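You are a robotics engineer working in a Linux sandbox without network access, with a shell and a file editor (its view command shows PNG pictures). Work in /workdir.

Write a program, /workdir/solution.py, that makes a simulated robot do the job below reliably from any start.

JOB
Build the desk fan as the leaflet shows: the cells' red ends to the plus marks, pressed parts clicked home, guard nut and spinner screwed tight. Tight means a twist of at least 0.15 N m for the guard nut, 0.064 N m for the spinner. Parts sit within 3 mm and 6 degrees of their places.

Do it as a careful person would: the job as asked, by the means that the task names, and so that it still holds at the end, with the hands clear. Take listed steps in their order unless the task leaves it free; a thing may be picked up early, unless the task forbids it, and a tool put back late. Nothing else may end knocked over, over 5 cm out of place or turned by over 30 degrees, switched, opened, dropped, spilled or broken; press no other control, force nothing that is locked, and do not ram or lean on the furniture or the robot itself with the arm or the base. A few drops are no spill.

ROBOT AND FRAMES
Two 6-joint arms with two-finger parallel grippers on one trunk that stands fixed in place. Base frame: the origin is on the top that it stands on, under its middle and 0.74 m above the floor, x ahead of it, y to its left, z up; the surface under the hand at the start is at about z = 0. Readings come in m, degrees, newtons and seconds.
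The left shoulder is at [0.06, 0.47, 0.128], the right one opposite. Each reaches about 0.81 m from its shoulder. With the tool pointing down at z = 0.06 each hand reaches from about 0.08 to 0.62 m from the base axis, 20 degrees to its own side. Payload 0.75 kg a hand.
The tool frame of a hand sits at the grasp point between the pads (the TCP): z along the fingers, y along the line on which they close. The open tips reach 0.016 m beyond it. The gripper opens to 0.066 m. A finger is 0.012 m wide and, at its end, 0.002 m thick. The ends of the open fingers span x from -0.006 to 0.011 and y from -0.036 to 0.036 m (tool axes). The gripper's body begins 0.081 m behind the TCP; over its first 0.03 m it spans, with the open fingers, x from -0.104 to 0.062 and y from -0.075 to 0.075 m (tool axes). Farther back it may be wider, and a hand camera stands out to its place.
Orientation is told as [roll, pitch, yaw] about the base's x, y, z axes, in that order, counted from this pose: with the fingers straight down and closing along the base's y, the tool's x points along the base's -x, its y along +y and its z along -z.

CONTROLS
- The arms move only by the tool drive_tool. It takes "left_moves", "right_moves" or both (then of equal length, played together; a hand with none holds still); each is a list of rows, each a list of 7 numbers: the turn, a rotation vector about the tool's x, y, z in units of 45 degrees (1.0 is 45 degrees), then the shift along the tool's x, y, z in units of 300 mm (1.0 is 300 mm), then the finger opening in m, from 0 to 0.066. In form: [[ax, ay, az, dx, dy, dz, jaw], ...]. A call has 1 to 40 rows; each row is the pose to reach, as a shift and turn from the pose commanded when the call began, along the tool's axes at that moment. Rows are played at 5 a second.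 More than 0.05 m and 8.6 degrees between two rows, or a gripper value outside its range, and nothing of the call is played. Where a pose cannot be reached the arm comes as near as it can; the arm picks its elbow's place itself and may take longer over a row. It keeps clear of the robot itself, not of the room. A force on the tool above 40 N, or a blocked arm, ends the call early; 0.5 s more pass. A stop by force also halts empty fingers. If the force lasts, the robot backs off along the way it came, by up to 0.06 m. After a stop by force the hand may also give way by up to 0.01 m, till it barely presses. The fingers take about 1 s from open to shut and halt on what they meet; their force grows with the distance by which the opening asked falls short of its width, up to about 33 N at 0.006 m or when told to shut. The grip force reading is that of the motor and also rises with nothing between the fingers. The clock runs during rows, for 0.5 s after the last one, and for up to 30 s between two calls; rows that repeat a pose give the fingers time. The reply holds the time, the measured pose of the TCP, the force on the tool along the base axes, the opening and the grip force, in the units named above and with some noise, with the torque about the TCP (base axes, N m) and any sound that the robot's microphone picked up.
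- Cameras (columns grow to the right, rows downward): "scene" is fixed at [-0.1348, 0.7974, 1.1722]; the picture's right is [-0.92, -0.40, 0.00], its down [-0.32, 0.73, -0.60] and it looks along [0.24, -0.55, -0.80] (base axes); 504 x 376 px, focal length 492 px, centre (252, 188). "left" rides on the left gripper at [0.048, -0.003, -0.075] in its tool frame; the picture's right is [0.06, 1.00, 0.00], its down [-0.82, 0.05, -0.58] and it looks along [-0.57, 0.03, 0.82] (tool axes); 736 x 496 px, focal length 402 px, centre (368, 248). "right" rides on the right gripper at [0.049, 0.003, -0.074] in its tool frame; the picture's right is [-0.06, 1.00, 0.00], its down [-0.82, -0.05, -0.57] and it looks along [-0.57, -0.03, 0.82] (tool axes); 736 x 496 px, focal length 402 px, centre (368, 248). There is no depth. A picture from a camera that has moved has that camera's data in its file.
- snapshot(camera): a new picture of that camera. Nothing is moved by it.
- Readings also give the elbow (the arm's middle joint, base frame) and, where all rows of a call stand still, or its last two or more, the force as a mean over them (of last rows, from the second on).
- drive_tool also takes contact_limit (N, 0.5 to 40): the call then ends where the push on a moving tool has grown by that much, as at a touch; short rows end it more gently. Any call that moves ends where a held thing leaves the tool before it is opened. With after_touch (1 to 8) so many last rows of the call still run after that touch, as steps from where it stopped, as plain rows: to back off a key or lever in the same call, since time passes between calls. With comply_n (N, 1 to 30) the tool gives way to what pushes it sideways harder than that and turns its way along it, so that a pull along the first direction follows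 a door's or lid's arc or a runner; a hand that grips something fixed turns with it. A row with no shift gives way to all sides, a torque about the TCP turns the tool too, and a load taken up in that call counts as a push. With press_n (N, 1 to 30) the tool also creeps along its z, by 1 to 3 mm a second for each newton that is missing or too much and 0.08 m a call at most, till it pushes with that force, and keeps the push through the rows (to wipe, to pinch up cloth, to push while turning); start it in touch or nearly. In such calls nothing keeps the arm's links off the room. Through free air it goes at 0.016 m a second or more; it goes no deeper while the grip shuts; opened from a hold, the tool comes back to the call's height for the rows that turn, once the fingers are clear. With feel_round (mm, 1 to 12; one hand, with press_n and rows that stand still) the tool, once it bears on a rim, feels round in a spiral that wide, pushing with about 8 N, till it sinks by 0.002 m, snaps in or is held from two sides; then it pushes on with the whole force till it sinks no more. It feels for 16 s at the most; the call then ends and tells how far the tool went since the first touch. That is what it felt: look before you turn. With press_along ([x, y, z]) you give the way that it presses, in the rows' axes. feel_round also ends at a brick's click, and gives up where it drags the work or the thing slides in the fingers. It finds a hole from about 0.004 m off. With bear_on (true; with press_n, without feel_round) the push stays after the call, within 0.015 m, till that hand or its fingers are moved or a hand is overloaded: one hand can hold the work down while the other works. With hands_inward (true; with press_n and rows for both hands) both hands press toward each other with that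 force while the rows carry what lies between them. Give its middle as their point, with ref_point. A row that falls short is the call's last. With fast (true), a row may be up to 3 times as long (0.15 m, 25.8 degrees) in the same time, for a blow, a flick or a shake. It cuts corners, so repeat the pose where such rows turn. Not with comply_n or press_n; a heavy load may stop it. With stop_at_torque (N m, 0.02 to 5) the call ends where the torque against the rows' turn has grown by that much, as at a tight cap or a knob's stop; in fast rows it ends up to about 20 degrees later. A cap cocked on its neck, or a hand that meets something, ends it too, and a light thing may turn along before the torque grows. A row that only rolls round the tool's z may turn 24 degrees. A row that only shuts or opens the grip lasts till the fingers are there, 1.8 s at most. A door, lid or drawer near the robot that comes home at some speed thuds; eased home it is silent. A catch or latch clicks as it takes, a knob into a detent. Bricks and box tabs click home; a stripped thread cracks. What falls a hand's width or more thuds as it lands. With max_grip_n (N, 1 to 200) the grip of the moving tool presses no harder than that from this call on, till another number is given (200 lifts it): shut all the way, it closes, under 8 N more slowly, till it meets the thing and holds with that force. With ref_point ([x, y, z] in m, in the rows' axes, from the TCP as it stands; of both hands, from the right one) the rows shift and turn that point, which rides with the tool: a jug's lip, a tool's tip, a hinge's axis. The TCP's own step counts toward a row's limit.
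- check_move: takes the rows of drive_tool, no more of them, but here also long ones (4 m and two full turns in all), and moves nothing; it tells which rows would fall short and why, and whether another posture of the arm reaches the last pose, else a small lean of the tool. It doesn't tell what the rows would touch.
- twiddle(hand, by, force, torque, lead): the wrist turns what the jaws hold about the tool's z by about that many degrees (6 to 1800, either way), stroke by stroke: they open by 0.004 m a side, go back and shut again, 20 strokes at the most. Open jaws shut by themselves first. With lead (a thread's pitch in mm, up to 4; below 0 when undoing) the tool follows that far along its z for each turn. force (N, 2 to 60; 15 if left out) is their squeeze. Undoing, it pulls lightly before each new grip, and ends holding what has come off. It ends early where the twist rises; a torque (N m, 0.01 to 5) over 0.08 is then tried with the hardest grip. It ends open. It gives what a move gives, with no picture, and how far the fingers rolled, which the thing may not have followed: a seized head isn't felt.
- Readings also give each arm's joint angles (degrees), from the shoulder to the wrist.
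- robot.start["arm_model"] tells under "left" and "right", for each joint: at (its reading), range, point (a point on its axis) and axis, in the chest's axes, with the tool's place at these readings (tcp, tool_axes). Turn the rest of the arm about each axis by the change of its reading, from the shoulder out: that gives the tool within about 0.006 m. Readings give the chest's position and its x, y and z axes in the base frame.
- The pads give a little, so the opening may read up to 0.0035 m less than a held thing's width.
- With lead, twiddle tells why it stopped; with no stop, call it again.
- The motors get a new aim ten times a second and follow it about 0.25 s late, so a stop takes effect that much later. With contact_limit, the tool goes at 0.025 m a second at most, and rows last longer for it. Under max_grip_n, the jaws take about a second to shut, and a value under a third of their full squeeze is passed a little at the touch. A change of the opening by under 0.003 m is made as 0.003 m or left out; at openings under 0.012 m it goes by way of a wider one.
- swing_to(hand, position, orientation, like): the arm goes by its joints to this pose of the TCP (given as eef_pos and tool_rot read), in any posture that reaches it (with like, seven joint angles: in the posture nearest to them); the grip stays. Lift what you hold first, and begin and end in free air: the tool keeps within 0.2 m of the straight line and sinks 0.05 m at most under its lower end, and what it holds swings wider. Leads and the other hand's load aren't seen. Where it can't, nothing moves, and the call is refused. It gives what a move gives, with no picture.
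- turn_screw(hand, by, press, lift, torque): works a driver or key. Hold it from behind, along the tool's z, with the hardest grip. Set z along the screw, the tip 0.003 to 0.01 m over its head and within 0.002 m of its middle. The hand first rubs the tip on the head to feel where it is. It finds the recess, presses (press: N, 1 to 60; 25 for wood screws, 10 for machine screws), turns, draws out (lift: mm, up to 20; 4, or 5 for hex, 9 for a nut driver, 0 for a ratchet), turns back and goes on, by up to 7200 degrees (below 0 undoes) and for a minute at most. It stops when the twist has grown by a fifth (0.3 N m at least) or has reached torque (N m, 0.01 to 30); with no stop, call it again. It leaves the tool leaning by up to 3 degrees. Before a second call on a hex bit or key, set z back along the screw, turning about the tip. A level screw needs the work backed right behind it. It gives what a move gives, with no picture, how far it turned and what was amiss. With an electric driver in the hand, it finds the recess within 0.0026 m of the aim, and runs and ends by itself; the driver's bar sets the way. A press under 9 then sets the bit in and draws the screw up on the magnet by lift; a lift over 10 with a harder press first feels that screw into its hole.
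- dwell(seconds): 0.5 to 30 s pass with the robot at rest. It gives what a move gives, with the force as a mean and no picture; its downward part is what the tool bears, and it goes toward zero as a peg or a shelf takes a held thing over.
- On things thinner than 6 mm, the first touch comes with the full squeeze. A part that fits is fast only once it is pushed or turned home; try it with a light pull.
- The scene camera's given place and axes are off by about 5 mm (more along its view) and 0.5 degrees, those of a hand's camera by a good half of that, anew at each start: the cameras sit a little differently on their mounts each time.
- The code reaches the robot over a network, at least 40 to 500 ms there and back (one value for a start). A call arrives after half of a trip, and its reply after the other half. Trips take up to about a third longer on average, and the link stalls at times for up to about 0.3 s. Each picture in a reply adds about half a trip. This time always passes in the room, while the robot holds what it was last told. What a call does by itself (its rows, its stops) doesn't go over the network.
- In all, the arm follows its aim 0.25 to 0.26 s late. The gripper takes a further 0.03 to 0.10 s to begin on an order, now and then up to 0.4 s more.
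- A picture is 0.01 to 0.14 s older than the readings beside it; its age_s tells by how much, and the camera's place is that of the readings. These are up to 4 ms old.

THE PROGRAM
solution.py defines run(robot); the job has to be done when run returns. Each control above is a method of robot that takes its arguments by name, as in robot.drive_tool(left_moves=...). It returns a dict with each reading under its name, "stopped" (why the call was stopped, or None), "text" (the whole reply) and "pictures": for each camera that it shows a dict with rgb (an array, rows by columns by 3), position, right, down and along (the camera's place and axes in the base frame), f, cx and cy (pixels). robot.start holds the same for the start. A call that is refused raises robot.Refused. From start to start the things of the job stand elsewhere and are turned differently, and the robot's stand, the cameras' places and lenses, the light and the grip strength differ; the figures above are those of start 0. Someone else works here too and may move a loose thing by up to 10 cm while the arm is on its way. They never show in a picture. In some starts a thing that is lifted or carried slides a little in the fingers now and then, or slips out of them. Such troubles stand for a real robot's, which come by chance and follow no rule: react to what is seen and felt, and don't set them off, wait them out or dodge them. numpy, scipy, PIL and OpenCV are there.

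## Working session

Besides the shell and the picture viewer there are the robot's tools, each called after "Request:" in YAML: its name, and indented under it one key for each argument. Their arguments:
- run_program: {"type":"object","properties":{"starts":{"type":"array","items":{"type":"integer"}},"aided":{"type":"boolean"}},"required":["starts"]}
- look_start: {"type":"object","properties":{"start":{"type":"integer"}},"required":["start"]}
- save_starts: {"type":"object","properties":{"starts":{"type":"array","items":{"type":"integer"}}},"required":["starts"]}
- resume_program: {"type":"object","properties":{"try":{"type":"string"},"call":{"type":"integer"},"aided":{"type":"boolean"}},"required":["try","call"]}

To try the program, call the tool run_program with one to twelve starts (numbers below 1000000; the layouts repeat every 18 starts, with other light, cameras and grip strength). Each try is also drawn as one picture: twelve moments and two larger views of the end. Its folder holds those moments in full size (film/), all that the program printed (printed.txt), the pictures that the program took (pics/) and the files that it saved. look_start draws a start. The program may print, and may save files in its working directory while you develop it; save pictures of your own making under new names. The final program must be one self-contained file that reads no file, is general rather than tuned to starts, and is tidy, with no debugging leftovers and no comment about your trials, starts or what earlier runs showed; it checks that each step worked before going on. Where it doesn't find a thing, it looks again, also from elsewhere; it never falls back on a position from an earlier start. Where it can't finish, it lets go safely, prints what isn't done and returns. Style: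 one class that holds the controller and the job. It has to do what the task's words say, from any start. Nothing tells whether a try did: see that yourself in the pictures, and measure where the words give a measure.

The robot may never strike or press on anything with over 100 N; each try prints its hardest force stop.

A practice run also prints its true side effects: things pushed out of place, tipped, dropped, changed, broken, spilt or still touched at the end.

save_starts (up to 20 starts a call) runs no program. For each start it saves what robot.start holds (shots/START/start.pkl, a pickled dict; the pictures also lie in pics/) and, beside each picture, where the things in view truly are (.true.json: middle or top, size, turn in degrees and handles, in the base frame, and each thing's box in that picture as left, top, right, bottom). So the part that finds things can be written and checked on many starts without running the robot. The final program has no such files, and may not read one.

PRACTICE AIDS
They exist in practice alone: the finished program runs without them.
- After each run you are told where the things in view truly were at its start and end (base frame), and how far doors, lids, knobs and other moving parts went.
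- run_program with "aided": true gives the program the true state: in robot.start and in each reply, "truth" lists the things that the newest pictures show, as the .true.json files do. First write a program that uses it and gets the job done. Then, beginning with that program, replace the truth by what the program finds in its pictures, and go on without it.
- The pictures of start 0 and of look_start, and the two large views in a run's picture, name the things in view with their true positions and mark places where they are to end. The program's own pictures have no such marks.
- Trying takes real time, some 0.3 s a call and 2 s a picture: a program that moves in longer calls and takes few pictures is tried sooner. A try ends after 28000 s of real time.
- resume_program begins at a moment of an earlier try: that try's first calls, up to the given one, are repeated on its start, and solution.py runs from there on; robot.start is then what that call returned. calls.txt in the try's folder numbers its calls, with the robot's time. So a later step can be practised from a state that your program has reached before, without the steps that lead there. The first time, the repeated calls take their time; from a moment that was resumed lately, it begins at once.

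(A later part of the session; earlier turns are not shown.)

```bash
cd /workdir; cat src/60_builder.py
```

```text
# ---------------------------------------------------------------- the robot and the job

STAND = np.array([disc(52, 900)] + [disc(r, top, at[:2]) for at in SHOULDERS.values() for r, top in ((108, 80), (80, 190))])
NEAREST_LEAFLET = (385, -290, 290)
# Poses of the left tool (x, y, z, yaw, lean) that show its half of the mat; the right tool mirrors them.
VANTAGES = np.array([(170, 160, 300, 0, 15), (400, 230, 270, 45, 20), (450, 440, 300, -90, 15),
                     (540, 410, 280, -165, 20), (330, 330, 310, -135, 20), (370, 100, 310, -165, 20)])
DETOURS = np.array([(0, 0, 0, 0, 0), (-30, 30, -30, 20, -5), (-30, -10, -50, -15, 0)])
# Ways to look at a point: the tool's yaw, its lean and the pitch of the arm's plane.
OUTLOOKS = ((0, 0, 10), (90, 10, 20), (150, 0, 30), (-90, 10, 20))
# Twists by which a part may lie off its seat.
ASKEW = np.array([(0, 0, 0, 0, 0, 0), (0, 0, 7, 0, 0, 0)] + [np.r_[0, 0, 5, 0, 0, 0] + sign * size * np.eye(6)[axis]
                 for axis, size in ((0, 5), (1, 5), (3, 10), (4, 10)) for sign in (1, -1)])
IDEAL_AXIS = np.array([240, 5])
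STROKE = (-150, 120)
PINCH_GAP = 46.0
NEAR_BASE = 240.0
# Farther from the shoulder than this the foot is too heavy to lift; with a straighter elbow, friction reads as an overload.
LIFTING_REACH, LOADED_ELBOW = 535.0, 55.0


class Setback(Exception):
    """A step went wrong; another try may put it right."""


def alike(thing, t, mm, degrees):
    """Whether the thing stands at that pose, as far as its looks tell."""
    return (norm(thing.pose[:2, 3] - t[:2, 3]) < mm
            and abs(wrap(yaw_of(thing.pose) - yaw_of(t), thing.kind.period or 1)) < degrees)


def apart(thing, other):
    """The least distance between the outlines of two things, seen from above."""
    return min(distances(a.kind.blocks, upright(a.pose), carry(upright(b.pose, -99), b.kind.rim)).min()
               for a, b in ((thing, other), (other, thing)))


def tipped(arm):
    """By how many degrees the held part has turned between the pads."""
    return tilt_of(inverse(arm.first_grip) @ arm.grip)


def in_fan(goal):
    return goal[2, 3] > 1 and tilt_of(goal) < 45


def on_its_side(part, spot):
    """The pose in which a toppled part would lie level at a spot."""
    level = spin(unit(np.cross(UP, part.pose[:3, 2])) * (90 - tilt_of(part.pose)))
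    t = spot @ level @ pose(part.pose[:3, :3]) @ shift(*-part.kind.shape.middle)
    return raised(t, -carry(t, part.kind.shape.edges[:, :3])[:, 2].min())


def awkward(tool):
    """A mark against fingers that slant far, or that do not close on a level line."""
    return max(128 - tilt_of(tool), 0) / 2 + 30 * max(abs(tool[2, 1]) - 0.2, 0)


def parking(arm):
    return shift(280, 437 * arm.side, 200) @ DOWN


def imagined(name, t):
    return SimpleNamespace(kind=KIT[name], pose=t)


class FanBuilder:
    def __init__(self, robot):
        self.robot, self.reply = robot, robot.start
        self.arms = [self.new_arm(name) for name in SHOULDERS]
        self.parts, self.fan, self.fixtures, self.walls = [], [], [], [wedge(*NEAREST_LEAFLET)]
        self.sightings, self.tried, self.lane = [], [], []
        self.site, self.last_seen, self.clicks, self.sweeps = None, None, 0, 0
        self.steps = [("finding the parts", "survey"), ("placing the foot", "place_foot")]
        self.steps += [(f"fitting the {'second ' * index}{name}", "install", name, index)
                       for name, sort in KIT.items() for index in range(len(sort.seats))]

    # ------------------------------------------------------------ readings and plain moves

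    def new_arm(self, name):
        read, view = self.read_tool(name), make_view(self.reply["pictures"][name])
        return SimpleNamespace(name=name, side=np.sign(SHOULDERS[name][1]), aim=read, adrift=True, parked=False,
                               mount=inverse(read) @ view.pose, balance=white_balance(view, read, WIDEST),
                               offsets=np.zeros(12), doubt=np.diag(OFFSET_SIGMAS ** 2), sag=np.zeros(6),
                               jaw=WIDEST, part=None, grip=None, first_grip=None, width=0.0)

    def call(self, control, **arguments):
        """Uses a control, and keeps count of the joints that are heard to click home or to come apart."""
        reply = getattr(self.robot, control)(**arguments)
        heard = str(reply.get("heard"))
        self.clicks += heard.count("snap") - heard.count("pop")
        if control not in ("snapshot", "check_move"):
            self.reply = reply
        return reply

    def read_tool(self, name):
        rot = Rotation.from_euler("xyz", self.reply[name + "_tool_rot"], degrees=True).as_matrix()
        return pose(rot, 1000 * np.array(self.reply[name + "_eef_pos"])) @ DOWN

    def read_joints(self, arm):
        return solve(arm.name, self.read_tool(arm.name))

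    def joints(self, arm):
        return self.read_joints(arm) + arm.offsets[:6]

    def tool(self, arm):
        """Where the tool truly is."""
        return forward(arm.name, self.joints(arm))

    def gap(self, arm):
        return 1000 * self.reply[arm.name + "_grip_width"]

    def rows(self, arm, aims):
        moves = [twist_of(inverse(arm.aim) @ aim) for aim in aims]
        return {arm.name + "_moves": [np.r_[move[3:] / 45, move[:3] / 300, arm.jaw / 1000].tolist() for move in moves]}

    def play(self, arm, aims, **options):
        """Commands one tool pose a row. False tells that the arm was stopped or fell short."""
        steps, last, longer = [], arm.aim, 3 if options.get("fast") else 1
        for aim in aims:
            move = twist_of(inverse(last) @ aim)
            count = int(np.ceil(max(norm(move[:3]) / 49, norm(move[3:]) / 8.4, 0.5) / longer))
            steps += [last @ from_twist(move * k / count) for k in range(1, count + 1)]
            last = aim
        arm.parked = False
        for first in range(0, len(steps), 40):
            reply = self.call("drive_tool", **self.rows(arm, steps[first:first + 40]), **options)
            arm.aim = steps[:first + 40][-1]
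            cut = reply["stopped"] or any("as far as" in key for key in reply)
            if cut:
                self.take_command(arm)
            self.check_grip(arm, cut)
            if cut:
                return False
        return True

    def take_command(self, arm):
        """Makes the commanded pose known again after a call that changed it by itself."""
        arm.aim, arm.adrift = forward(arm.name, dead_band(arm, self.joints(arm))[0]), True
        angles = Rotation.from_matrix((arm.aim @ DOWN)[:3, :3]).as_euler("xyz", degrees=True)
        try:
            self.call("swing_to", hand=arm.name, position=(arm.aim[:3, 3] / 1000).tolist(), orientation=angles.tolist())
        except self.robot.Refused:
            arm.aim = self.read_tool(arm.name)
        else:
            arm.adrift = False

    def check_grip(self, arm, wait=False):
        """Fingers that have closed further than the part allows have lost it."""
        if arm.part and wait:
            self.play(arm, [arm.aim] * 5)
        if arm.part and self.gap(arm) < min(0.8 * arm.width, arm.width - 1.3):
            part, arm.part = arm.part, None
            part.pose = self.tool(arm) @ arm.grip
            if part.seat is not None and norm((part.pose - self.place_of(part))[:3, 3]) < 40:
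                raise Setback(f"the {part.name} slipped out of the fingers at its place")
            self.lose(part, "slipped out of the fingers")

    def follow(self, arm, path, rest=2, free=True):
        """Takes the joints along a path, leading each by its sag and its play, and rests them there."""
        start = here = self.joints(arm)
        heading, aims = np.zeros(6), []
        middle, play = dead_band(arm, path[-1])
        for q in np.clip(path, *JOINT_ENDS + path[-1] - middle + np.outer((1, -1), play)):
            moving = np.abs(q - here) > STILL
            heading, here = np.where(moving, np.sign(q - here), heading), np.where(moving, q, here)
            middle, play = dead_band(arm, here)
            aims.append(middle + heading * play)
        if rest:
            aims += aims[-1:] * (rest - 1) + [middle + heading * play * (1, 0, 0, 1, 1, 1)]
        done = self.play(arm, [forward(arm.name, aim) for aim in aims])
        if free and not done and norm((self.tool(arm) - forward(arm.name, here))[:3, 3]) > 12:
            raise Setback(f"the {arm.name} arm was held up on its way")
        if free and done and rest and not arm.adrift:
            trust = ramp(np.abs(here - start).max(), -20, 15) * np.array([1, 0.25, 0.25, 1, 1, 1])
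            arm.sag = np.clip(arm.sag + trust * (here - self.joints(arm)), -2, 2)
        return done

    def glide(self, arm, goal, speed=12, rest=2, free=True):
        """Takes the tool straight to a pose."""
        start = self.tool(arm)
        count = 1 + int(norm(goal[:3, 3] - start[:3, 3]) / 15 + norm(turn_of(inverse(start) @ goal)) / 10)
        return self.follow(arm, paced(arm.name, straight(arm.name, start, goal, count), speed), rest, free)

    def rise(self, arm, by):
        tool = self.tool(arm)
        self.glide(arm, self.lifted(arm, tool, tool[2, 3] + by), speed=8 if loaded(arm) else 20)

    def miss(self, arm, goal):
        """How far the finger tips, or the part that they hold, lie from their place at the goal."""
        return ((self.tool(arm) - goal) @ (arm.grip if arm.part else TIPS))[:3, 3]

    def nearby(self, arm, goal):
        """Joints for a pose close by. Since joints start with a jerk, those that can be spared stay as they are."""
        here, exact = self.joints(arm), solve(arm.name, goal)
        return aimed(arm, goal, np.where(np.abs(exact - here) < LAZY, here, exact), [0, 1, 4])

    def creep(self, arm, goal, free=True):
        self.follow(arm, paced(arm.name, [self.joints(arm), self.nearby(arm, goal)], 12), free=free)

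    def trim(self, arm, goal, movers=(0, 4), free=True):
        """Takes up most of a small miss with the joints that move finely: the waist and those of the wrist."""
        here = self.joints(arm)
        self.follow(arm, [here + 0.8 * (aimed(arm, goal, here, list(movers)) - here)], free=free)

    def sink(self, arm, goal, within=0.5, deep=1.0):
        """Comes down on a pose in ever shorter steps."""
        for tries in range(16):
            miss, slackness = self.miss(arm, goal), 1 + max(tries - 6, 0) / 5
            if miss[2] > 4:
                self.glide(arm, raised(goal, 6 if miss[2] > 10 else 2.5))
            elif abs(miss[2]) > deep * slackness:
                self.creep(arm, raised(goal, 0.3 if miss[2] > 0 else 1))
            elif norm(miss[:2]) > within * slackness:
                self.trim(arm, goal)
            else:
                return
        raise Setback(f"the {arm.name} hand does not get to its place")

    def roll(self, arm, by, pace=24, **options):
        """Turns the wrist alone."""
        count = max(1, int(np.ceil(abs(by) / pace)))
        aims = [arm.aim @ rot_z(by * k / count) for k in range(1, count + 1)]
        return self.play(arm, aims + aims[-1:] * 3, fast=abs(by) / count > 8, **options)

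    def set_jaw(self, arm, width):
        arm.jaw = float(np.clip(width, 0, WIDEST))
        self.play(arm, [arm.aim] * 2)

    def push(self, arm, force, over=None):
        """Bears down with so many N, where the tool is or straight over a pose, and with no side load."""
        goal = self.tool(arm)
        if over is not None:
            goal = raised(over, goal[2, 3] - over[2, 3])
        q = self.nearby(arm, goal)
        (middle, play), torques = dead_band(arm, q), levers(arm, q)
        start = solve(arm.name, arm.aim)
        end = middle + play * np.sign(torques) * (np.abs(torques) > 0.05) + np.degrees(torques * force / STIFFNESS)
        return self.play(arm, [forward(arm.name, start + (end - start) * min(k / 3, 1)) for k in range(1, 6)])

    # ------------------------------------------------------------ keeping clear

    def holder(self, part):
        return next((arm for arm in self.arms if arm.part is part), None)

    def standing(self, *without):
        """The parts on the mat or in the fan, but for those named."""
        return [p for p in self.parts if not self.holder(p) and all(p is not other for other in without)]

    def loose(self, *without):
        return self.standing(*without, *self.fan)

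    def rooms(self, tool, gap, things, arm=None):
        """The least distances of a hand from the things and the room, and from the stand.

        With an arm it is on its way, with what it holds; without, the fingers go for a grip and may near the mat."""
        balls = hand_balls(gap)
        if arm and arm.part:
            points = carry(arm.grip, arm.part.kind.rim)
            balls = np.vstack([balls, np.c_[points, np.zeros(len(points))]])
        points = carry(tool, balls[:, :3])
        rooms = [distances(thing.kind.blocks, thing.pose, points) for thing in things]
        rooms += [(planes[:, :3] @ points.T + planes[:, 3:]).max(0) for planes in self.walls]
        rooms += [points[:, 2] if arm else np.where(balls[:, 3] < 20, np.inf, points[:, 2])]
        return (np.array([np.min(rooms, axis=0), distances(STAND, np.eye(4), points)]) - balls[:, 3]).min(1)

    def clearance(self, tool, gap, things, arm=None):
        return self.rooms(tool, gap, things, arm).min()

    def lifted(self, arm, tool, level):
        """The pose raised to a level, and drawn toward the shoulder as far as it takes to keep the elbow bent."""
        high = raised(tool, max(level - tool[2, 3], 0))
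        inward = unit(np.r_[SHOULDERS[arm.name][:2] - tool[:2, 3], 0])
        carrying = arm.part and arm.part.seat is None
        bend = min(solve(arm.name, tool)[2] - 1, LOADED_ELBOW) if carrying else 0
        for pull in range(0, 200, 5):
            if solve(arm.name, shift(*pull * inward) @ high)[2] > max(bend, JOINT_RANGE[0, 2]):
                return shift(*pull * inward) @ high
        return tool

    def way(self, arm, start, goal):
        """How good the lowest clear way up, over and down is, and its legs. The robot itself looks out for its stand."""
        things, ways = self.standing() + self.fixtures, []
        for level in (0, 70, 100, 130, 160, 190, 220, 250, 280):
            ends = [self.lifted(arm, end, level) for end in (start, goal)]
            over = np.linspace(*[solve(arm.name, end) for end in ends], 16)
            rooms = np.min([self.rooms(forward(arm.name, q), WIDEST, things, arm) for q in over], axis=0)
            ways.append((np.minimum(rooms - 22, 0) @ (1, 0.3) - level / 100, ends, over))
            if rooms.min() >= 22:
                break
        worth, ends, over = max(ways, key=lambda way: way[0])
        legs = [straight(arm.name, start, ends[0], 6), over, straight(arm.name, ends[1], goal, 6)]
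        return worth, [leg for leg in legs if np.ptp(leg, axis=0).max() > 0.01 or leg is over]

    def travel(self, arm, goal, rest=2, alone=True):
        """Goes to a pose, the other arm being out of the way. Where it is tight, it goes round by its own side."""
< truncated lines 297-301 >
...lf.way(arm, self.tool(arm), goal)
        if worth < -10:
            out, back = self.way(arm, self.tool(arm), parking(arm)), self.way(arm, parking(arm), goal)
            if min(out[0], back[0]) > worth + 4:
                legs = out[1] + back[1]
        self.follow(arm, [q for leg in legs for q in paced(arm.name, leg, 15 if loaded(arm) else 35)], rest)

    def meets_itself(self, arm, tool, gap):
        """Whether the robot tells that the hand, so far open, would meet its own base on coming down to the pose."""
        if from_base(arm, tool) > NEAR_BASE:
            return False
        self.park(arm)
        if arm.jaw != gap:
            self.set_jaw(arm, gap)
            self.park(arm)
        closer = shift(*6 * unit((SHOULDERS[arm.name] - tool[:3, 3]) * (1, 1, 0))) @ tool
        down = [solve(arm.name, raised(closer, up)) - arm.offsets[:6] for up in range(72, -4, -15)]
        here = self.read_joints(arm)
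        over = np.r_[down[0][0], here[1:5], down[0][5]]
        way = [(here + over) / 2, over] + down
        return "body" in self.call("check_move", **self.rows(arm, [forward(arm.name, q) for q in way]))["text"]

    def park(self, arm):
        if not arm.parked:
            self.travel(arm, parking(arm), rest=0, alone=False)
            arm.parked = True

    # ------------------------------------------------------------ looking

    def look(self, arm):
        view = make_view(self.call("snapshot", camera=arm.name)["pictures"][arm.name], arm.balance)
        view.arm, view.joints, view.gap = arm, self.read_joints(arm), self.gap(arm)
        return self.orient(view)

    def orient(self, view):
        """Gives the view the camera's pose as the present calibration has it."""
        arm = view.arm
        view.tool, view.read = forward(arm.name, view.joints + arm.offsets[:6]), camera_of(arm, view.joints)
        slopes = np.c_[joint_twists(arm.name, view.joints + arm.offsets[:6], view.read), np.eye(6)]
        view.sigmas = np.sqrt(np.diag(slopes @ arm.doubt @ slopes.T) + (1.5 * SIGHT_SIGMAS) ** 2)
        view.pose = view.read.copy()
        view.mask = finger_mask(view, view.tool, view.gap)
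        return view

    def look_from(self, arm, tools):
        """A view from the first of these poses that is within reach and clear, as a list of one or none."""
        for tool in tools:
            if slack(arm, tool) > 0 and self.clearance(tool, WIDEST, self.standing(), arm) > 22:
                arm.jaw = arm.jaw if arm.part else WIDEST
                self.travel(arm, tool)
                return [self.look(arm)]
        return []

    def look_round(self, arm, point, distance):
        """Views of a point from one side after the other."""
        plane = rot_z(bearing(point - SHOULDERS[arm.name]))
        for yaw, lean, pitch in OUTLOOKS:
            tools = [plane @ rot_y(-pitch - more) @ rot_z(arm.side * yaw) @ DOWN @ rot_y(lean) for more in (0, 10, 20, 30, -10)]
            ahead = carry(arm.mount, distance * unit((0, -0.2, 1)))
            yield from self.look_from(arm, [shift(*point - carry(tool, ahead)) @ tool for tool in tools])

    def sweep(self, arm, detour):
        """Views of the arm's half of the mat."""
        views = []
        for vantage in VANTAGES:
            views += self.look_from(arm, [shift(x, arm.side * y, z) @ rot_z(arm.side * yaw) @ DOWN @ rot_y(lean)
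                                          for x, y, z, yaw, lean in (vantage + detour, vantage)])
        return views

    def free_arms(self, point):
        """The arms that hold nothing, the one nearer to the point first."""
        return sorted((arm for arm in self.arms if not arm.part), key=lambda arm: norm(point - SHOULDERS[arm.name]))

    def sight(self, view, thing, reach=0):
        """Fits a thing that stands on the mat to the view, within so many pixels of where it is believed to be."""
        item, others = body(thing.kind.shape, thing.pose), screens(self.standing(thing))
        if reach:
            slide(view, item, others, reach)
        return settle(view, thing.kind, item, others)

    def sight_fingers(self, view):
        """Finds the camera's place in the hand from the fingers in the picture."""
        view.mask, view.pose = None, view.read.copy()
        item = body(fingers_shape(view.gap), view.tool, free=False)
        pixels, _ = best_shift(view, item, [], 36)
        view.pose = view.pose @ shift(*-pixels / 4)
        found = fit([(view, item)], [tie(None, view, view.read, OFFSET_SIGMAS[6:])], reaches=(16, 10, 6, 3))[0]
        if found.share > 0.7:
            self.sightings.append(sighting(found.samples, 0.2 * SIGHT_SIGMAS))
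        self.orient(view)

    def note(self, part, finds):
        """Keeps what the fits tell of the part's place, for calibrating."""
        for found in finds:
            if found.sighting and part.pose[2, 3] < 1:
                found.sighting.spot = part.spot
                self.sightings.append(found.sighting)

    def recalibrate(self, views=()):
        calibrate(self.arms, self.sightings)
        for part in self.loose():
            if any(s.spot is part.spot for s in self.sightings):
                part.pose = upright(part.spot.pose)
        for view in views:
            self.orient(view)

    def missing(self, names=KIT):
        return [name for name in names if sum(p.name == name for p in self.parts) < KIT[name].count]

    def add(self, name, t):
        self.parts.append(SimpleNamespace(name=name, kind=KIT[name], pose=t, spot=SimpleNamespace(pose=t), seat=None, rise=0.0))
        return self.parts[-1]

    def take_stock(self, views, names):
        """Adds the parts of the named kinds that the views agree on, and calibrates on them."""
        reach = 8 + 18 * max((view.sigmas[3:].max() for view in views), default=0)
        finds = []
        for find in (f for view in views for f in hunt(view, names, self.standing())):
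            if not any(f.kind is find.kind and alike(f, find.pose, 4, 8) for f in finds):
                find.views = [view for view in views if shown_share(view, find) > 0.5]
                find.checks = [self.sight(view, find, reach) for view in find.views]
                find.support = sum(check.score or -0.15 * (check.count > 60) for check in find.checks)
                finds.append(find)
        for find in sorted(finds, key=lambda f: -f.support):
            sort = find.kind
            if find.support > 0.3 and self.missing([sort.name]) and all(
                    distances(p.kind.blocks, p.pose, [find.pose[:3, 3]])[0] > 0.5 * sort.core for p in self.loose()):
                cradled = sort.name == "cell" and np.mean(
                    [mat_beside(view, check.pose) for view, check in zip(find.views, find.checks) if check.good]) < 0.4
                self.note(self.add(sort.name, upright(find.pose, CRADLE * cradled)), find.checks)
        self.recalibrate(views)

    def lose(self, part, why):
        self.parts = [p for p in self.parts if p is not part]
        self.fan = [p for p in self.fan if p is not part]
        middle = carry(part.pose, part.kind.shape.middle)
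        drop = min([middle[2]] + [distances(p.kind.blocks, p.pose, [middle])[0] for p in self.fan])
        self.last_seen = middle - UP * max(drop - part.kind.shape.middle[2], 0)
        raise Setback(f"the {part.name} {why}")

    def suspected(self, views, name):
        return list(suspects(views, KIT[name], self.standing() + self.fixtures, self.last_seen)[:2])

    def look_for(self, point, distance):
        """Looks round a point for the parts that are missing, however they may lie. Returns the views."""
        views = list(self.look_round(self.free_arms(point)[0], point, distance))
        for name in self.missing() if len(views) > 1 else ():
            t = find_lying(views, KIT[name], self.suspected(views, name) + [point], screens(self.standing()))
            if t is not None and (tilt_of(t) > 7 or t[2, 3] > CRADLE + 3):
                self.add(name, t)
        self.take_stock(views, self.missing())
        return views

    def search(self):
        """Looks for the parts that are missing: first round the place where one was lost, then everywhere."""
        for arm in [None] + self.free_arms(self.last_seen):
            if arm is None:
                views = self.look_for(self.last_seen, 300)
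            else:
                views = self.sweep(arm, DETOURS[self.sweeps % len(DETOURS)])
                self.take_stock(views, self.missing())
            for name in self.missing():
                for point in self.suspected(views, name):
                    if self.missing([name]):
                        self.look_for(point, 200 + KIT[name].radius)
            if not self.missing():
                return
        self.sweeps += 1
        raise Setback("not found: " + ", ".join(self.missing()))

    def locate(self, arm, part, reach=0):
        """Measures from close by where a part is, and tells whether that is still where it was."""
        view = self.look(arm)
        if part.seat is not None:
            return bool(self.sight_fan(view, part))
        for pixels, looser in ((reach, 0), (80, 0), (80, 3)):
            view.sigmas[2] += looser
            found = self.sight(view, part, pixels)
            if found.good:
                break
        else:
            self.lose(part, "is not where it was")
        turned = right_way_up([view], part.kind, found.pose)
        if fallen(turned):
            part.pose = turned
            return turned is found.pose
        stayed = alike(part, found.pose, 12, 8)
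        part.pose = found.pose if part.kind.period else shift(*found.pose[:3, 3]) @ rot_z(yaw_of(part.pose))
        part.spot = SimpleNamespace(pose=part.pose)
        return stayed

    def sight_held(self, view, guess, sigmas, reaches):
        """Fits the part in the hand, starting from a guess of how it lies there."""
        view.pose, view.free = view.read.copy(), False
        item = body(view.arm.part.kind.shape, view.tool @ guess)
        found = fit([(view, item)], [tie(None, item, item.pose, sigmas, inverse(guess) @ TIPS)], reaches=reaches)[0]
        found.grip, view.free = inverse(view.tool) @ item.pose, True
        return found

    def measure_grip(self, view, again=True):
        """Finds how the part lies in the hand. It may have slid between the pads, or turned about them."""
        arm = view.arm
        found = self.sight_held(view, arm.grip, (1.5, 0.3, 1.5, 1, 2, 1.5), (12, 8, 5, 3))
        steady = (0.25, 0.25, 0.12, 0.5, 0.3, 0.5) if again else (1.0, 0.3, 1.5, 0.5, 0.3, 1.5)
        unmoved = self.sight_held(view, arm.grip, steady, (6, 3) if again else (12, 8, 5, 3))
        found = unmoved if unmoved.share > found.share - 0.08 else found
        for spread in (1, 2):
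            if found.share < 0.65:
                others = [self.sight_held(view, TIPS @ from_twist(spread * np.array([x, 0, z, 0, turn, 0])) @ inverse(TIPS) @ arm.grip,
                                          (3, 0.5, 3, 5, 8, 5), (16, 10, 6, 3))
                          for x, z, turn in product((-5, 0, 5), (0, 3, 6), (-12, 0, 12))]
                found = max([found] + [f for f in others if f.count > 25 and f.share > max(found.share + 0.1, 0.62)],
                            key=lambda f: f.share)
        if found.share < 0.5:
            raise Setback(f"the {arm.part.name} is not seen in the hand")
        grip = found.grip @ rot_z(0 if arm.part.kind.period else -yaw_of(inverse(arm.grip) @ found.grip))
        arm.grip = inverse(view.tool) @ keyed(view, arm.part.kind, view.tool @ grip)
        return found

    def fitted(self, name):
        return [p for p in self.fan if p.name == name]

    def place_of(self, part):
        """The part's place in the fan, going by the part that carries it."""
        parent = self.fitted(part.kind.parent)[0]
        return upright(parent.pose @ inverse(parent.seat) @ part.seat, part.seat[2, 3])

    def sight_fan(self, view, doubtful=None):
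        """Fits the fan as far as it is built, and moves it to where the hand sees it. False if it is not there.

        A doubtful part is left free to be off its place; the fit of that part is returned."""
        arm, view.pose = view.arm, view.read.copy()
        parts = self.fan + [doubtful] * (doubtful is not None and all(p is not doubtful for p in self.fan))
        bodies = [body(p.kind.built, p.pose) for p in parts]
        ties = [tie(None, view, view.read, view.sigmas), tie(None, bodies[0], upright(parts[0].pose), (1, 1, 0.3, 0.1, 0.1, 1.5))]
        for part, item in zip(parts[1:], bodies[1:]):
            carrier = [p.name for p in parts].index(part.kind.parent)
            play = (3, 3, 2, 3, 3, 6) if part is doubtful else (0.15,) * 6 if part.kind.clicks else (0.5, 0.5, 0.5, 0.4, 0.4, 0.8)
            ties.append(tie(bodies[carrier], item, inverse(parts[carrier].seat) @ raised(part.seat, part.rise), play))
        held = [body(arm.part.kind.shape, view.tool @ arm.grip, free=False, grow=1.0)] if arm.part else []
        finds = fit([(view, item) for item in bodies], ties, held, (14, 9, 5, 3), most=350)
        sure = [found for found, part in zip(finds, parts) if part is not doubtful]
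        if sum(found.count * (found.share - 0.42) for found in sure) < 15:
            return False
        for part, item in zip(parts, bodies):
            part.pose = view.read @ inverse(view.pose) @ item.pose
        return next((found for found, part in zip(finds, parts) if part is doubtful), finds[0])

    def watch_fan(self, view, doubtful=None):
        """Sights the fan before the hand goes to it. If it has moved, it is looked for and the step begins anew."""
        found = self.sight_fan(view, doubtful)
        if not found:
            self.find_fan()
            raise Setback("the fan had moved")
        return found

    def find_fan(self):
        """Looks for the fan from the side, in case it has slid or turned."""
        foot = self.fan[0]
        middle = carry(foot.pose, (0, 15, 40))
        for arm in self.free_arms(middle):
            for view in self.look_round(arm, middle, 250):
                before, guesses = [p.pose for p in self.fan], []
                for yaw in range(-72, 73, 6):
                    item = body(foot.kind.shape, foot.pose @ on_axis(0) @ rot_z(yaw) @ inverse(on_axis(0)))
                    guesses.append((slide(view, item, [], 170), item.pose))
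                for _, guess in sorted(guesses, key=lambda g: -g[0])[:2]:
                    for part in self.fan:
                        part.pose = guess @ raised(part.seat, part.rise)
                    found = self.sight_fan(view)
                    if found and found.share > 0.6 and found.count > 100:
                        return
                for part, t in zip(self.fan, before):
                    part.pose = t
        raise Setback("the fan is not seen")
```

```bash
cd /workdir; sed -n 294,303p src/60_builder.py; sed -n 1,280p src/70_job.py
```

```text
    def travel(self, arm, goal, rest=2, alone=True):
        """Goes to a pose, the other arm being out of the way. Where it is tight, it goes round by its own side."""
        if alone:
            self.park(self.arms[arm is self.arms[0]])
        if arm.adrift:
            self.take_command(arm)
        worth, legs = self.way(arm, self.tool(arm), goal)
        if worth < -10:
            out, back = self.way(arm, self.tool(arm), parking(arm)), self.way(arm, parking(arm), goal)
    # ------------------------------------------------------------ picking up and setting down

    def round_about(self, part):
        """What the hand has to keep clear of while it takes the part: not what the part lies on."""
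        near, middle = 40 if part.pose[2, 3] > 1 else 0, carry(part.pose, part.kind.shape.middle)
        fixtures = [f for f in self.fixtures if distances(f.kind.blocks, f.pose, [middle * (1, 1, 0)])[0] > near]
        fan = [p for p in self.fan if part.seat is None and distances(p.kind.blocks, p.pose, [middle])[0] > 5]
        return fixtures + fan + self.loose(part)

    def appraise(self, arm, part, hold, lean, things):
        """How good a grip is, with the fingers leaning about the line on which they close. None if it is no good."""
        grasp = raised(hold.tips, hold.lift * abs(np.sin(np.radians(lean)))) @ rot_y(lean) @ shift(z=hold.depth) @ inverse(TIPS)
        tool = part.pose @ grasp
        reach = min(slack(arm, tool), slack(arm, raised(tool, 30)))
        if reach < 0:
            return None
        gaps = np.minimum(hold.width + np.array([20, 12, 7] if part.seat is None else [part.kind.opening]), WIDEST)
        room, gap = max((min(self.clearance(tool, gap, things), (gap - hold.width) / 2), gap) for gap in gaps)
        key = (arm.name, id(part), id(hold), lean)
        q = solve(arm.name, tool)
        flaws = 4 * max(self.tried.count(key) - 1, 0) + max(LOADED_ELBOW - q[2], 0) / 2 * (part.name == "foot")
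        flaws += awkward(tool)
        score = min(room, 8) + min(reach, 12) / 2 - abs(q[5]) / 100 - hold.cost - flaws
        return SimpleNamespace(score=score, easy=min(room, reach) > 3 and not flaws, key=key, arm=arm, width=hold.width,
                               grasp=grasp, gap=gap) if room > 1.5 else None

    def placing(self, arm, part, grip, goal):
        """Of the turns in which a part, held thus, fits a goal, the one that suits the arm best. None if none does.

        A plan keeps more to spare than is needed once the part is in the hand."""
        spare, options = -2 * (arm.part is part), []
        things = self.fixtures + (self.loose(part) if in_fan(goal) else self.standing(part))
        gap = min(part.kind.grips[0].width + part.kind.opening, WIDEST)
        for turn in part.kind.turns:
            tool = goal @ rot_z(turn) @ inverse(grip)
            reach = min(slack(arm, raised(tool, up)) for up in (0, part.kind.entry + 25))
            if reach > spare and tilt_of(tool) > 118 + 5 * spare and self.clearance(tool, gap, things) > 1 + spare:
                room = self.clearance(raised(tool, 8), gap, self.fan if in_fan(goal) else things)
                options.append((min(reach, 12) + min(room, 6) - abs(solve(arm.name, tool)[5]) / 60 - awkward(tool), turn))
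        return rot_z(max(options)[1]) if options else None

    def choose(self, part, goals):
        """The best hand and grip to take the part to one of the goals. The fingers point down as far as can be at both ends."""
        things, chosen, ideal = self.round_about(part), [], (tilt_of(part.pose) + tilt_of(goals[0])) / 2
        holds = part.kind.grips + (part.kind.rescues if part.seat is None and fallen(part.pose) else [])
        for most in sorted(range(0, 150, 10), key=lambda most: abs(most - ideal))[:2 if in_fan(goals[0]) else 5]:
            plans = [self.appraise(arm, part, hold, lean, things)
                     for arm in self.free_arms(part.pose[:3, 3]) for hold in holds for lean in {most, -most}]
            for plan in sorted(filter(None, plans), key=lambda plan: -plan.score):
                if (any(self.placing(plan.arm, part, inverse(plan.grasp), goal) is not None for goal in goals)
                        and not self.meets_itself(plan.arm, part.pose @ plan.grasp, plan.gap)):
                    plan.score -= abs(most - ideal) / 4
                    chosen.append(plan)
                    break
            if chosen and chosen[-1].easy:
                break
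        return max(chosen, key=lambda plan: plan.score, default=None)

    def take(self, part, goals):
        """Picks the part up so that it can be brought to one of the goals. Returns the arm, or None if no grip serves."""
        if self.holder(part):
            return self.holder(part)
        plan = self.choose(part, goals)
        if plan is None:
            return None
        self.tried.append(plan.key)
        arm, tool = plan.arm, part.pose @ plan.grasp
        arm.jaw = WIDEST if from_base(arm, tool) > NEAR_BASE else plan.gap
        self.travel(arm, self.lifted(arm, tool, tool[2, 3] + 60))
        stayed = self.locate(arm, part, 40)
        if stayed:
            arm.jaw = plan.gap
            over = np.clip(part.kind.height + 8 - (plan.grasp @ TIPS)[2, 3], 15, 22)
            self.glide(arm, raised(part.pose @ plan.grasp, over), speed=20)
            stayed = self.locate(arm, part)
        if not stayed:
            raise Setback(f"the {part.name} has moved")
        self.sink(arm, part.pose @ plan.grasp)
        grip = inverse(self.tool(arm)) @ part.pose
        grip[1, 3] = inverse(plan.grasp)[1, 3]
        self.set_jaw(arm, 0)
        self.play(arm, [arm.aim] * 2)
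        if not max(plan.width - 4, 1) < self.gap(arm) < plan.width + 2:
            self.set_jaw(arm, plan.gap)
            raise Setback(f"the fingers have not got hold of the {part.name}")
        arm.part, arm.grip, arm.first_grip, arm.width = part, grip, grip, self.gap(arm)
        if loaded(arm) and self.lane:
            self.glide(arm, shift(*(self.lane[-1] - self.lane[0])[:2, 3], 1) @ self.tool(arm), speed=8, free=False)
        self.rise(arm, 35)
        self.measure_grip(self.look(arm), again=False)
        return arm

    def let_go(self, arm, part):
        self.push(arm, 0)
        arm.part = None
        self.set_jaw(arm, self.gap(arm) + part.kind.opening)
        self.rise(arm, 45)

    def set_down(self, arm, goals):
        """Stands the held part on the mat, at the first of the goals that the arm can serve.

        A part that has swung between the pads swings back as it meets the mat."""
        def grip():
            return arm.first_grip if tipped(arm) > 12 else arm.grip

        part = arm.part
        turns = ((goal, self.placing(arm, part, grip(), goal)) for goal in goals)
        goal = next((goal @ turn for goal, turn in turns if turn is not None), None)
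        if goal is None:
            raise Setback(f"there is no place to set the {part.name} down")
        self.travel(arm, raised(goal, 25) @ inverse(grip()))
        with suppress(Setback):
            self.measure_grip(self.look(arm))
            self.sink(arm, raised(goal, 2) @ inverse(grip()), within=1.0)
        if arm.part is None:
            raise Setback(f"the {part.name} slipped out of the fingers")
        self.glide(arm, raised(goal, -1.5) @ inverse(grip()), free=False)
        part.pose, part.seat = self.tool(arm) @ grip(), None
        part.pose = part.pose if fallen(goal) else upright(part.pose)
        self.let_go(arm, part)
        self.locate(arm, part, 30)

    def hinders(self, thing, site, margin=0):
        """Whether a part would lie in the foot's way or under it, or too near the guards when its turn comes."""
        guard, names = imagined("back guard", site @ on_axis(0)), list(KIT)
        if any(apart(thing, imagined("foot", t)) < 8 + margin for t in self.lane[1:]):
            return True
        if norm((thing.pose - site)[:2, 3]) > thing.kind.radius + 190:
            return False
        if names.index(thing.kind.name) > names.index("back guard") and (
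                apart(thing, guard) < 12 + margin
                or distances(guard.kind.blocks, guard.pose, [thing.pose[:3, 3]])[0] < 58 + margin):
            return True
        return apart(thing, imagined("foot", site)) < 22 + margin

    def free_spots(self, part):
        """Some clear places for the part, within easy reach and not far from where it is."""
        here, spots = part.pose[:2, 3], []
        others = self.standing(part) + self.fixtures
        places = [np.array([x, y]) for x in range(120, 521, 20) for y in range(-420, 421, 20)]
        for at in sorted(places, key=lambda at: norm(at - here)):
            spot = imagined(part.name, shift(*at) @ rot_z(yaw_of(part.pose) + 50 * len(spots)))
            rim = carry(spot.pose, spot.kind.rim)
            if (240 < min(norm(at - shoulder[:2]) for shoulder in SHOULDERS.values()) < 500
                    and all(norm(at - other[:2, 3]) > 30 for other in spots)
                    and distances(STAND, np.eye(4), rim).min() > 75
                    and all((planes[:, :3] @ rim.T + planes[:, 3:]).max(0).min() > 40 for planes in self.walls)
                    and not self.hinders(spot, self.site, 12) and all(apart(spot, other) > 28 for other in others)):
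                spots.append(spot.pose)
                if len(spots) == 10:
                    break
        return spots

    def relocate(self, part):
        """Takes the foot to the site, and any other part to a clear place. Failing that, it goes back where it stood.

        A toppled part that cannot be stood up from where it lies is first laid down at a better place."""
        spots = [self.site] if part.name == "foot" else self.free_spots(part)
        arm = spots and self.take(part, spots)
        if spots and not arm and tilt_of(part.pose) > 45:
            spots = [on_its_side(part, spot) for spot in spots]
            arm = self.take(part, spots)
        if not arm:
            raise Setback(f"the {part.name} cannot be moved")
        self.set_down(arm, spots + ([part.pose] if np.allclose(part.pose, upright(part.pose)) else []))
        if fallen(part.pose):
            raise Setback(f"the {part.name} lies on its side")

    # ------------------------------------------------------------ joining

    def line_up(self, arm):
        """Measures the part in the hand and the fan under it, in one picture."""
        view = self.look(arm)
        self.measure_grip(view)
        self.watch_fan(view)

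    def over_place(self, arm, up):
        """The tool's pose that has the held part so high over its place, and there clear of its spring."""
        return self.place_of(arm.part) @ shift(arm.part.kind.spring * (up > 0), 0, up) @ inverse(arm.grip)

    def height(self, arm):
        return self.miss(arm, self.over_place(arm, 0))[2]

    def check_level(self, arm):
        if tipped(arm) > 3 + 2 * len(self.tried):
            raise Setback(f"the {arm.part.name} has tipped in the fingers")

    def approach(self, arm, seat):
        """Brings the held part to just over its seat. Since it hides much of the fan, the first look is from aside."""
        self.check_level(arm)
        part, entry = arm.part, arm.part.kind.entry
        part.seat, turn = seat, self.placing(arm, part, arm.grip, self.fan[0].pose @ seat)
        if turn is None:
            raise Setback(f"the {part.name} cannot reach its place as it is held")
        part.seat = seat @ turn
        aside = [self.over_place(arm, entry + 45) @ shift(25, y) for y in (70, -70)]
        for view in self.look_from(arm, sorted(aside, key=lambda tool: from_base(arm, tool))):
            self.watch_fan(view)
        self.travel(arm, self.over_place(arm, entry + 22))
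        self.line_up(arm)
        self.sink(arm, self.over_place(arm, entry + 8), within=1.0, deep=2.0)
        self.line_up(arm)
        self.check_level(arm)
        self.sink(arm, self.over_place(arm, entry + 2))

    def lower(self, arm):
        """Works the held part down toward its seat, until it is there or gets no further."""
        clicks, lowest, stalls = self.clicks, self.height(arm), 0
        while self.clicks == clicks and lowest > 1.5 and stalls < 3:
            goal = self.over_place(arm, max(self.height(arm) - 4 - stalls, 0.5))
            self.creep(arm, goal, free=False)
            if norm(self.miss(arm, goal)[:2]) > 0.7:
                self.trim(arm, goal, free=False)
            lowest, stalls = (self.height(arm), 0) if self.height(arm) < lowest - 0.8 else (lowest, stalls + 1)

    def bear_down(self, arm):
        """Pushes on the held part, and harder whenever it stops, until it clicks or has had what its kind takes."""
        sort, clicks, force = arm.part.kind, self.clicks, 3
        while self.clicks == clicks and force <= sort.force:
            before = self.height(arm)
            if not self.push(arm, force, self.over_place(arm, 0.5 * (force == 3))) or self.height(arm) < -4:
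                return
            if self.height(arm) > before - 1:
                if force > 10 and self.height(arm) > sort.stall:
                    return
                force += 4

    def insert(self, arm):
        """Lowers the held part into its seat, pushes it down there and lets go."""
        part, sort, clicks = arm.part, arm.part.kind, self.clicks
        self.lower(arm)
        if self.clicks == clicks:
            self.bear_down(arm)
        home = self.clicks > clicks
        if sort.force > 10 and not home:
            with suppress(Setback):
                self.measure_grip(self.look(arm))
        if not home and self.height(arm) > sort.stall:
            self.push(arm, 0)
            self.rise(arm, sort.entry + 15)
            raise Setback(f"the {part.name} does not go in")
        part.rise = max(self.height(arm), 0) if sort.thread else sort.perch * (not home)
        part.pose = raised(self.place_of(part), part.rise)
        self.fan.append(part)
        self.let_go(arm, part)
        if not home:
            self.verify(arm, part)

    def seated(self, arm, part):
        """Whether a part that has been left in the fan sits at its place. If it is not there at all, it is lost."""
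        askew = []
        for view in chain([self.look(arm)], self.look_round(arm, carry(self.place_of(part), part.kind.shape.middle), 200)):
            for guess in ASKEW:
                part.pose = raised(self.place_of(part), part.rise) @ from_twist(guess)
                found = self.sight_fan(view, part)
                if not found or found.share > 0.6:
                    break
            if not found:
                self.find_fan()
            elif found.count > 25 and found.share > 0.6:
                part.pose = keyed(view, part.kind, part.pose)
                miss = twist_of(inverse(raised(self.place_of(part), part.rise)) @ part.pose)
                if (norm(miss[:2]) < 2 and -4 < miss[2] < 2.2 and norm(miss[3:5]) < 3.5 + 2 * part.rise * part.kind.clicks
                        and (part.kind.period != 180 or abs(miss[5]) < 4)):
                    return True
                askew.append(part.pose)
                if len(askew) == 2:
                    break
        if not askew:
            self.lose(part, "is not in its place")
        part.pose = askew[-1]
        return False

    def verify(self, arm, part):
        """A part that does not sit at its place is no longer counted to the fan."""
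        if not self.seated(arm, part):
            self.fan = [p for p in self.fan if p is not part]
            raise Setback(f"the {part.name} sits askew")

    def twist(self, arm):
```

```bash
cd /workdir; sed -n 281,540p src/70_job.py; cat src/80_run.py
```

```text
        """The torque in N m that holds the wrist back, its own friction included."""
        return -self.read_tool(arm.name)[:3, 2] @ self.reply[arm.name + "_moment"]

    def nudge(self, arm):
        self.roll(arm, 3)
        return self.twist(arm)

    def screw_grip(self, arm, part):
        """The upright tool on the part's axis, its wrist turned back for a stroke."""
        tool = raised(self.place_of(part), part.rise + part.kind.grips[0].tips[2, 3] + TIPS[2, 3]) @ DOWN
        return tool @ rot_z(STROKE[0] - solve(arm.name, tool)[5])

    def stroke(self, arm, part, friction):
        """Turns the gripped part as far as the wrist goes, and tells whether it has come tight.

        Pressing down keeps the foot from turning along."""
        needed = friction + part.kind.thread[1]
        while self.read_joints(arm)[5] < STROKE[1] - 5:
            self.push(arm, 6)
            free = self.roll(arm, STROKE[1] - self.read_joints(arm)[5], pace=8, stop_at_torque=0.04)
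            if free and self.twist(arm) < friction + 0.05:
                break
            self.push(arm, 9)
            twists = [0.0]
            while len(twists) < 9 or (twists[-1] > needed - 0.05 and self.read_joints(arm)[5] < JOINT_RANGE[1, 5]):
                twists.append(self.nudge(arm))
                if min(twists[-2:]) > needed:
                    return True
        return False

    def screw(self, part):
        """Turns a threaded part down, stroke by stroke, until it is tight on its seat."""
        arm = max(self.free_arms(part.pose[:3, 3]), key=lambda arm: slack(arm, self.screw_grip(arm, part)) - 5 * arm.parked)
        wide, friction = part.kind.grips[0].width + part.kind.opening - 1, None
        arm.jaw = wide
        self.travel(arm, raised(self.screw_grip(arm, part), 25))
        for _ in range(14):
            if self.watch_fan(self.look(arm), part).share > 0.6:
                part.rise = max((part.rise + part.pose[2, 3] - self.fitted("pod")[0].pose[2, 3]
                                 + self.fitted("pod")[0].seat[2, 3] - part.seat[2, 3]) / 2, 0)
            self.sink(arm, self.screw_grip(arm, part))
            self.set_jaw(arm, 0)
            self.push(arm, 3)
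            if abs(self.gap(arm) + 1.5 - part.kind.grips[0].width) > 3:
                self.set_jaw(arm, wide)
                self.verify(arm, part)
                raise Setback(f"the fingers have not got hold of the {part.name}")
            if friction is None:
                self.push(arm, 9)
                friction = min(np.median([self.nudge(arm) for _ in range(5)]), 0.15)
            tight = self.stroke(arm, part, friction)
            part.rise = max(part.rise - (self.read_joints(arm)[5] - STROKE[0]) / 360 * part.kind.thread[0], 0)
            self.push(arm, 0)
            self.set_jaw(arm, wide)
            self.glide(arm, raised(self.tool(arm), 5), free=False)
            if tight:
                break
            self.roll(arm, STROKE[0] - self.read_joints(arm)[5])
        else:
            raise Setback(f"the {part.name} does not come tight")
        part.rise = 0.0
        self.rise(arm, 40)
        self.verify(arm, part)

    def clicks_due(self):
        return sum(part.kind.clicks for part in self.fan) - self.clicks

    def press(self, part):
        """Sets the finger tips on a part and presses on it until nothing is left to click home."""
        def tool(arm, up=0):
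            top = raised(self.place_of(part), part.kind.top[1] + up) @ rot_z(part.kind.top[2])
            facing = wrap(bearing(top[:3, 3] - SHOULDERS[arm.name]) - yaw_of(top))
            return top @ rot_z(180 * (abs(facing) > 90) if part.kind.period else facing) @ DOWN @ inverse(TIPS)

        arm = max(self.arms, key=lambda arm: min(slack(arm, tool(arm, 25)), 10) - arm.parked)
        arm.jaw = part.kind.top[0]
        self.travel(arm, tool(arm, 25))
        self.watch_fan(self.look(arm))
        self.sink(arm, tool(arm, 3 + 1.5 * part.rise))
        self.creep(arm, tool(arm, part.rise - 0.5), free=False)
        for force in np.linspace(4, 31, 7):
            if self.clicks_due() <= 0 or not self.push(arm, force, tool(arm)):
                break
        self.push(arm, 0)
        self.rise(arm, 30)
        part.rise = 0.0

    def stances(self, clip):
        """The level poses, as seen from the clip's place, that have one finger tip over the clip and one under its ear."""
        place, guard = self.place_of(clip), self.fitted("back guard")[0]
        things = self.loose() + self.fixtures
        for arm, heading, flip in product(self.arms, range(0, 360, 5), (90, -90)):
            stance = shift(z=3) @ rot_z(heading) @ rot_y(90) @ rot_z(flip) @ shift(z=1.5) @ inverse(TIPS)
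            tools = [place @ stance @ shift(z=-back) for back in (0, 50)]
            reach = min(slack(arm, tool, LEVEL_RANGE) for tool in tools)
            if reach > 0:
                balls = hand_balls(PINCH_GAP)
                beside = (distances(guard.kind.blocks[:1], guard.pose, carry(tools[0], balls[:, :3]) * (1, 1, 0)) - balls[:, 3]).min()
                room = min(self.clearance(tool, PINCH_GAP, things) for tool in tools)
                yield min(reach, 10) + 4 * min(beside, 5) + min(room, 30), arm, stance

    def pinch(self, clip):
        """Squeezes a clip home between the fingers. A push from above would lever the pod out or tip the fan."""
        _, arm, stance = max(self.stances(clip), key=lambda option: option[0])

        def tool(back):
            return self.place_of(clip) @ stance @ shift(z=-back)

        arm.jaw = PINCH_GAP
        self.travel(arm, tool(50))
        for back in (20, 0):
            self.watch_fan(self.look(arm))
            self.glide(arm, tool(back))
            for _ in range(6):
                if norm(self.miss(arm, tool(back))) > 0.7:
                    self.trim(arm, tool(back), movers=(0, 3, 4))
        self.set_jaw(arm, 0)
        self.play(arm, [arm.aim] * 3)
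        self.set_jaw(arm, PINCH_GAP)
        self.glide(arm, tool(50), speed=20)
        clip.rise = 0.0

    def make_fast(self):
        """Presses the newest part home, and whatever may have come apart, until every click has been heard."""
        newest = self.fan[-1]
        axial = [p for p in self.fan[1:] if norm((p.seat - on_axis(0))[:2, 3]) < 1][-1:]
        for part in [newest] + [p for p in axial + self.fitted("clip") if p is not newest]:
            if self.clicks_due() > 0:
                (self.pinch if part.name == "clip" else self.press)(part)
        if self.clicks_due() > 0:
            self.verify(self.free_arms(newest.pose[:3, 3])[0], newest)
        self.clicks += self.clicks_due()

    # ------------------------------------------------------------ the steps

    def survey(self):
        """Finds the parts, the leaflet and what else is on the mat, and calibrates the arms on the way."""
        sweeps = [self.sweep(arm, DETOURS[self.sweeps % len(DETOURS)]) for arm in self.arms]
        views, self.sweeps = sweeps[0] + sweeps[1], self.sweeps + 1
        for view in sweeps[0][:2] + sweeps[1][:2]:
            self.sight_fingers(view)
        self.recalibrate(views)
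        for names in (["foot"], ["back guard", "front guard", "propeller"], ["pod", "yoke", "lid", "cell", "cap"],
                      ["nut", "spinner", "knob", "clip"]):
            self.take_stock(views, self.missing(names))
        if self.missing():
            raise Setback("not found: " + ", ".join(self.missing()))
        bare, covered = np.any([read_mat(view, self.parts) for view in views], axis=0)
        self.fixtures, leaflet = find_fixtures(covered & ~bare), find_leaflet(covered & ~bare)
        if leaflet:
            self.walls = [wedge(*leaflet), np.array([[-1, 0, 0, leaflet[0] + 185]])]

    def choose_site(self):
        """Where to build: in reach of both hands, with the guards' ears pointing ahead, and with little in the way."""
        options = []
        for x, y, yaw in product(range(220, 291, 10), range(-30, 41, 5), (180, 0)):
            site = shift(x, y) @ rot_z(yaw) @ inverse(on_axis(0))
            far = max(norm(shoulder[:2] - (x, y)) for shoulder in SHOULDERS.values())
            if far < 532:
                room = min([apart(imagined("foot", site), fixture) for fixture in self.fixtures] + [8])
                moves = sum(1 + p.kind.radius / 30 for p in self.parts if p.name != "foot" and self.hinders(p, site))
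                options.append((moves - 3 * room + norm(IDEAL_AXIS - (x, y)) / 25 + (yaw == 0), site))
        return min(options, key=lambda option: option[0])[1]

    def find_lane(self, foot):
        """The poses through which the foot slides toward the site for as long as it is too far out to be lifted."""
        lane, step = [foot.pose], shift(*10 * unit(((self.site - foot.pose) @ on_axis(0))[:3, 3]))
        while (min(from_base(arm, lane[-1] @ on_axis(0)) for arm in self.arms) > LIFTING_REACH and len(lane) < 20
               and all(apart(imagined("foot", step @ lane[-1]), fixture) > 4 for fixture in self.fixtures)):
            lane.append(step @ lane[-1])
        return lane * (len(lane) > 1)

    def place_foot(self):
        """Clears the site, stands the foot on it, and calibrates both arms closely there."""
        foot = next(p for p in self.parts if p.name == "foot")
        if self.site is None:
            self.site = self.choose_site()
        if self.fan:
            self.fan, foot.pose, foot.spot = [], upright(foot.pose), SimpleNamespace(pose=upright(foot.pose))
            for part in self.parts:
                part.seat = None
        self.lane = self.find_lane(foot)
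        for part in sorted(self.parts, key=lambda part: not self.holder(part)):
            if self.holder(part) or (part is not foot and (fallen(part.pose) or self.hinders(part, self.site))):
                self.relocate(part)
        if not alike(foot, self.site, 8, 6):
            self.relocate(foot)
        if not alike(foot, self.site, 15, 10):
            raise Setback("the foot has not got to the site")
        for arm in sorted(self.arms, key=lambda arm: arm.parked):
            finds = [self.sight(view, foot, 40) for view in self.look_round(arm, foot.pose[:3, 3], 190)]
            if sum(found.good and alike(foot, found.pose, 8, 3) for found in finds) < 2:
                self.lose(foot, "is not on the site")
            self.note(foot, finds)
        self.recalibrate()
        foot.seat, self.lane = np.eye(4), []
        self.fan.append(foot)

    def fetch(self, name, seat):
        """Brings a part of that kind to the seat. One that an earlier try has left askew or in the hand is gripped anew."""
        goal = self.fan[0].pose @ seat
        part = min((p for p in self.parts if p.name == name and all(p is not q for q in self.fan)),
                   key=lambda p: norm((p.pose - goal)[:2, 3]) * (not self.holder(p)))
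        if not self.holder(part) and part.seat is not None and self.seated(self.free_arms(goal[:3, 3])[0], part):
            self.fan.append(part)
            return
        if self.holder(part) or part.seat is not None or fallen(part.pose) or not self.take(part, [goal]):
            self.relocate(part)
        arm = self.take(part, [goal])
        if arm is None:
            raise Setback(f"no grip takes the {name} to its place")
        self.approach(arm, seat)
        self.insert(arm)

    def install(self, name, index):
        """Fits a part and makes it fast. A bare foot that has been moved goes back to the site first."""
        if len(self.fan) < 2 and not (self.fan and alike(self.fan[0], self.site, 18, 12)):
            self.place_foot()
        if len(self.fitted(name)) <= index:
            self.fetch(name, KIT[name].seats[index])
        if KIT[name].thread:
            self.screw(self.fan[-1])
        self.make_fast()

    def recover(self):
        """Gets the hands clear after a setback, and finds what has been lost."""
        for arm in self.arms:
            if not arm.parked and self.tool(arm)[2, 3] < 210:
                if not arm.part:
                    self.set_jaw(arm, self.gap(arm) + 6)
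                with suppress(Setback):
                    self.rise(arm, 30)
        if self.last_seen is not None and self.missing():
            self.search()

    def persist(self, label, method, *arguments):
        self.tried = []
        for attempt in range(8):
            try:
                if attempt:
                    self.recover()
                getattr(self, method)(*arguments)
                return True
            except (Setback, self.robot.Refused) as trouble:
                print(f"Trouble with {label}: {trouble}.")
        return False

    def build(self):
        while self.steps and self.persist(*self.steps[0]):
            self.steps.pop(0)
        for arm in self.arms:
            for _ in range(3):
                with suppress(Setback, self.robot.Refused):
                    if arm.part:
                        self.relocate(arm.part)
                    self.park(arm)
        print("Not done: " + ", ".join(step[0] for step in self.steps) + "." if self.steps else "The fan is built.")

def run(robot):
    FanBuilder(robot).build()
```

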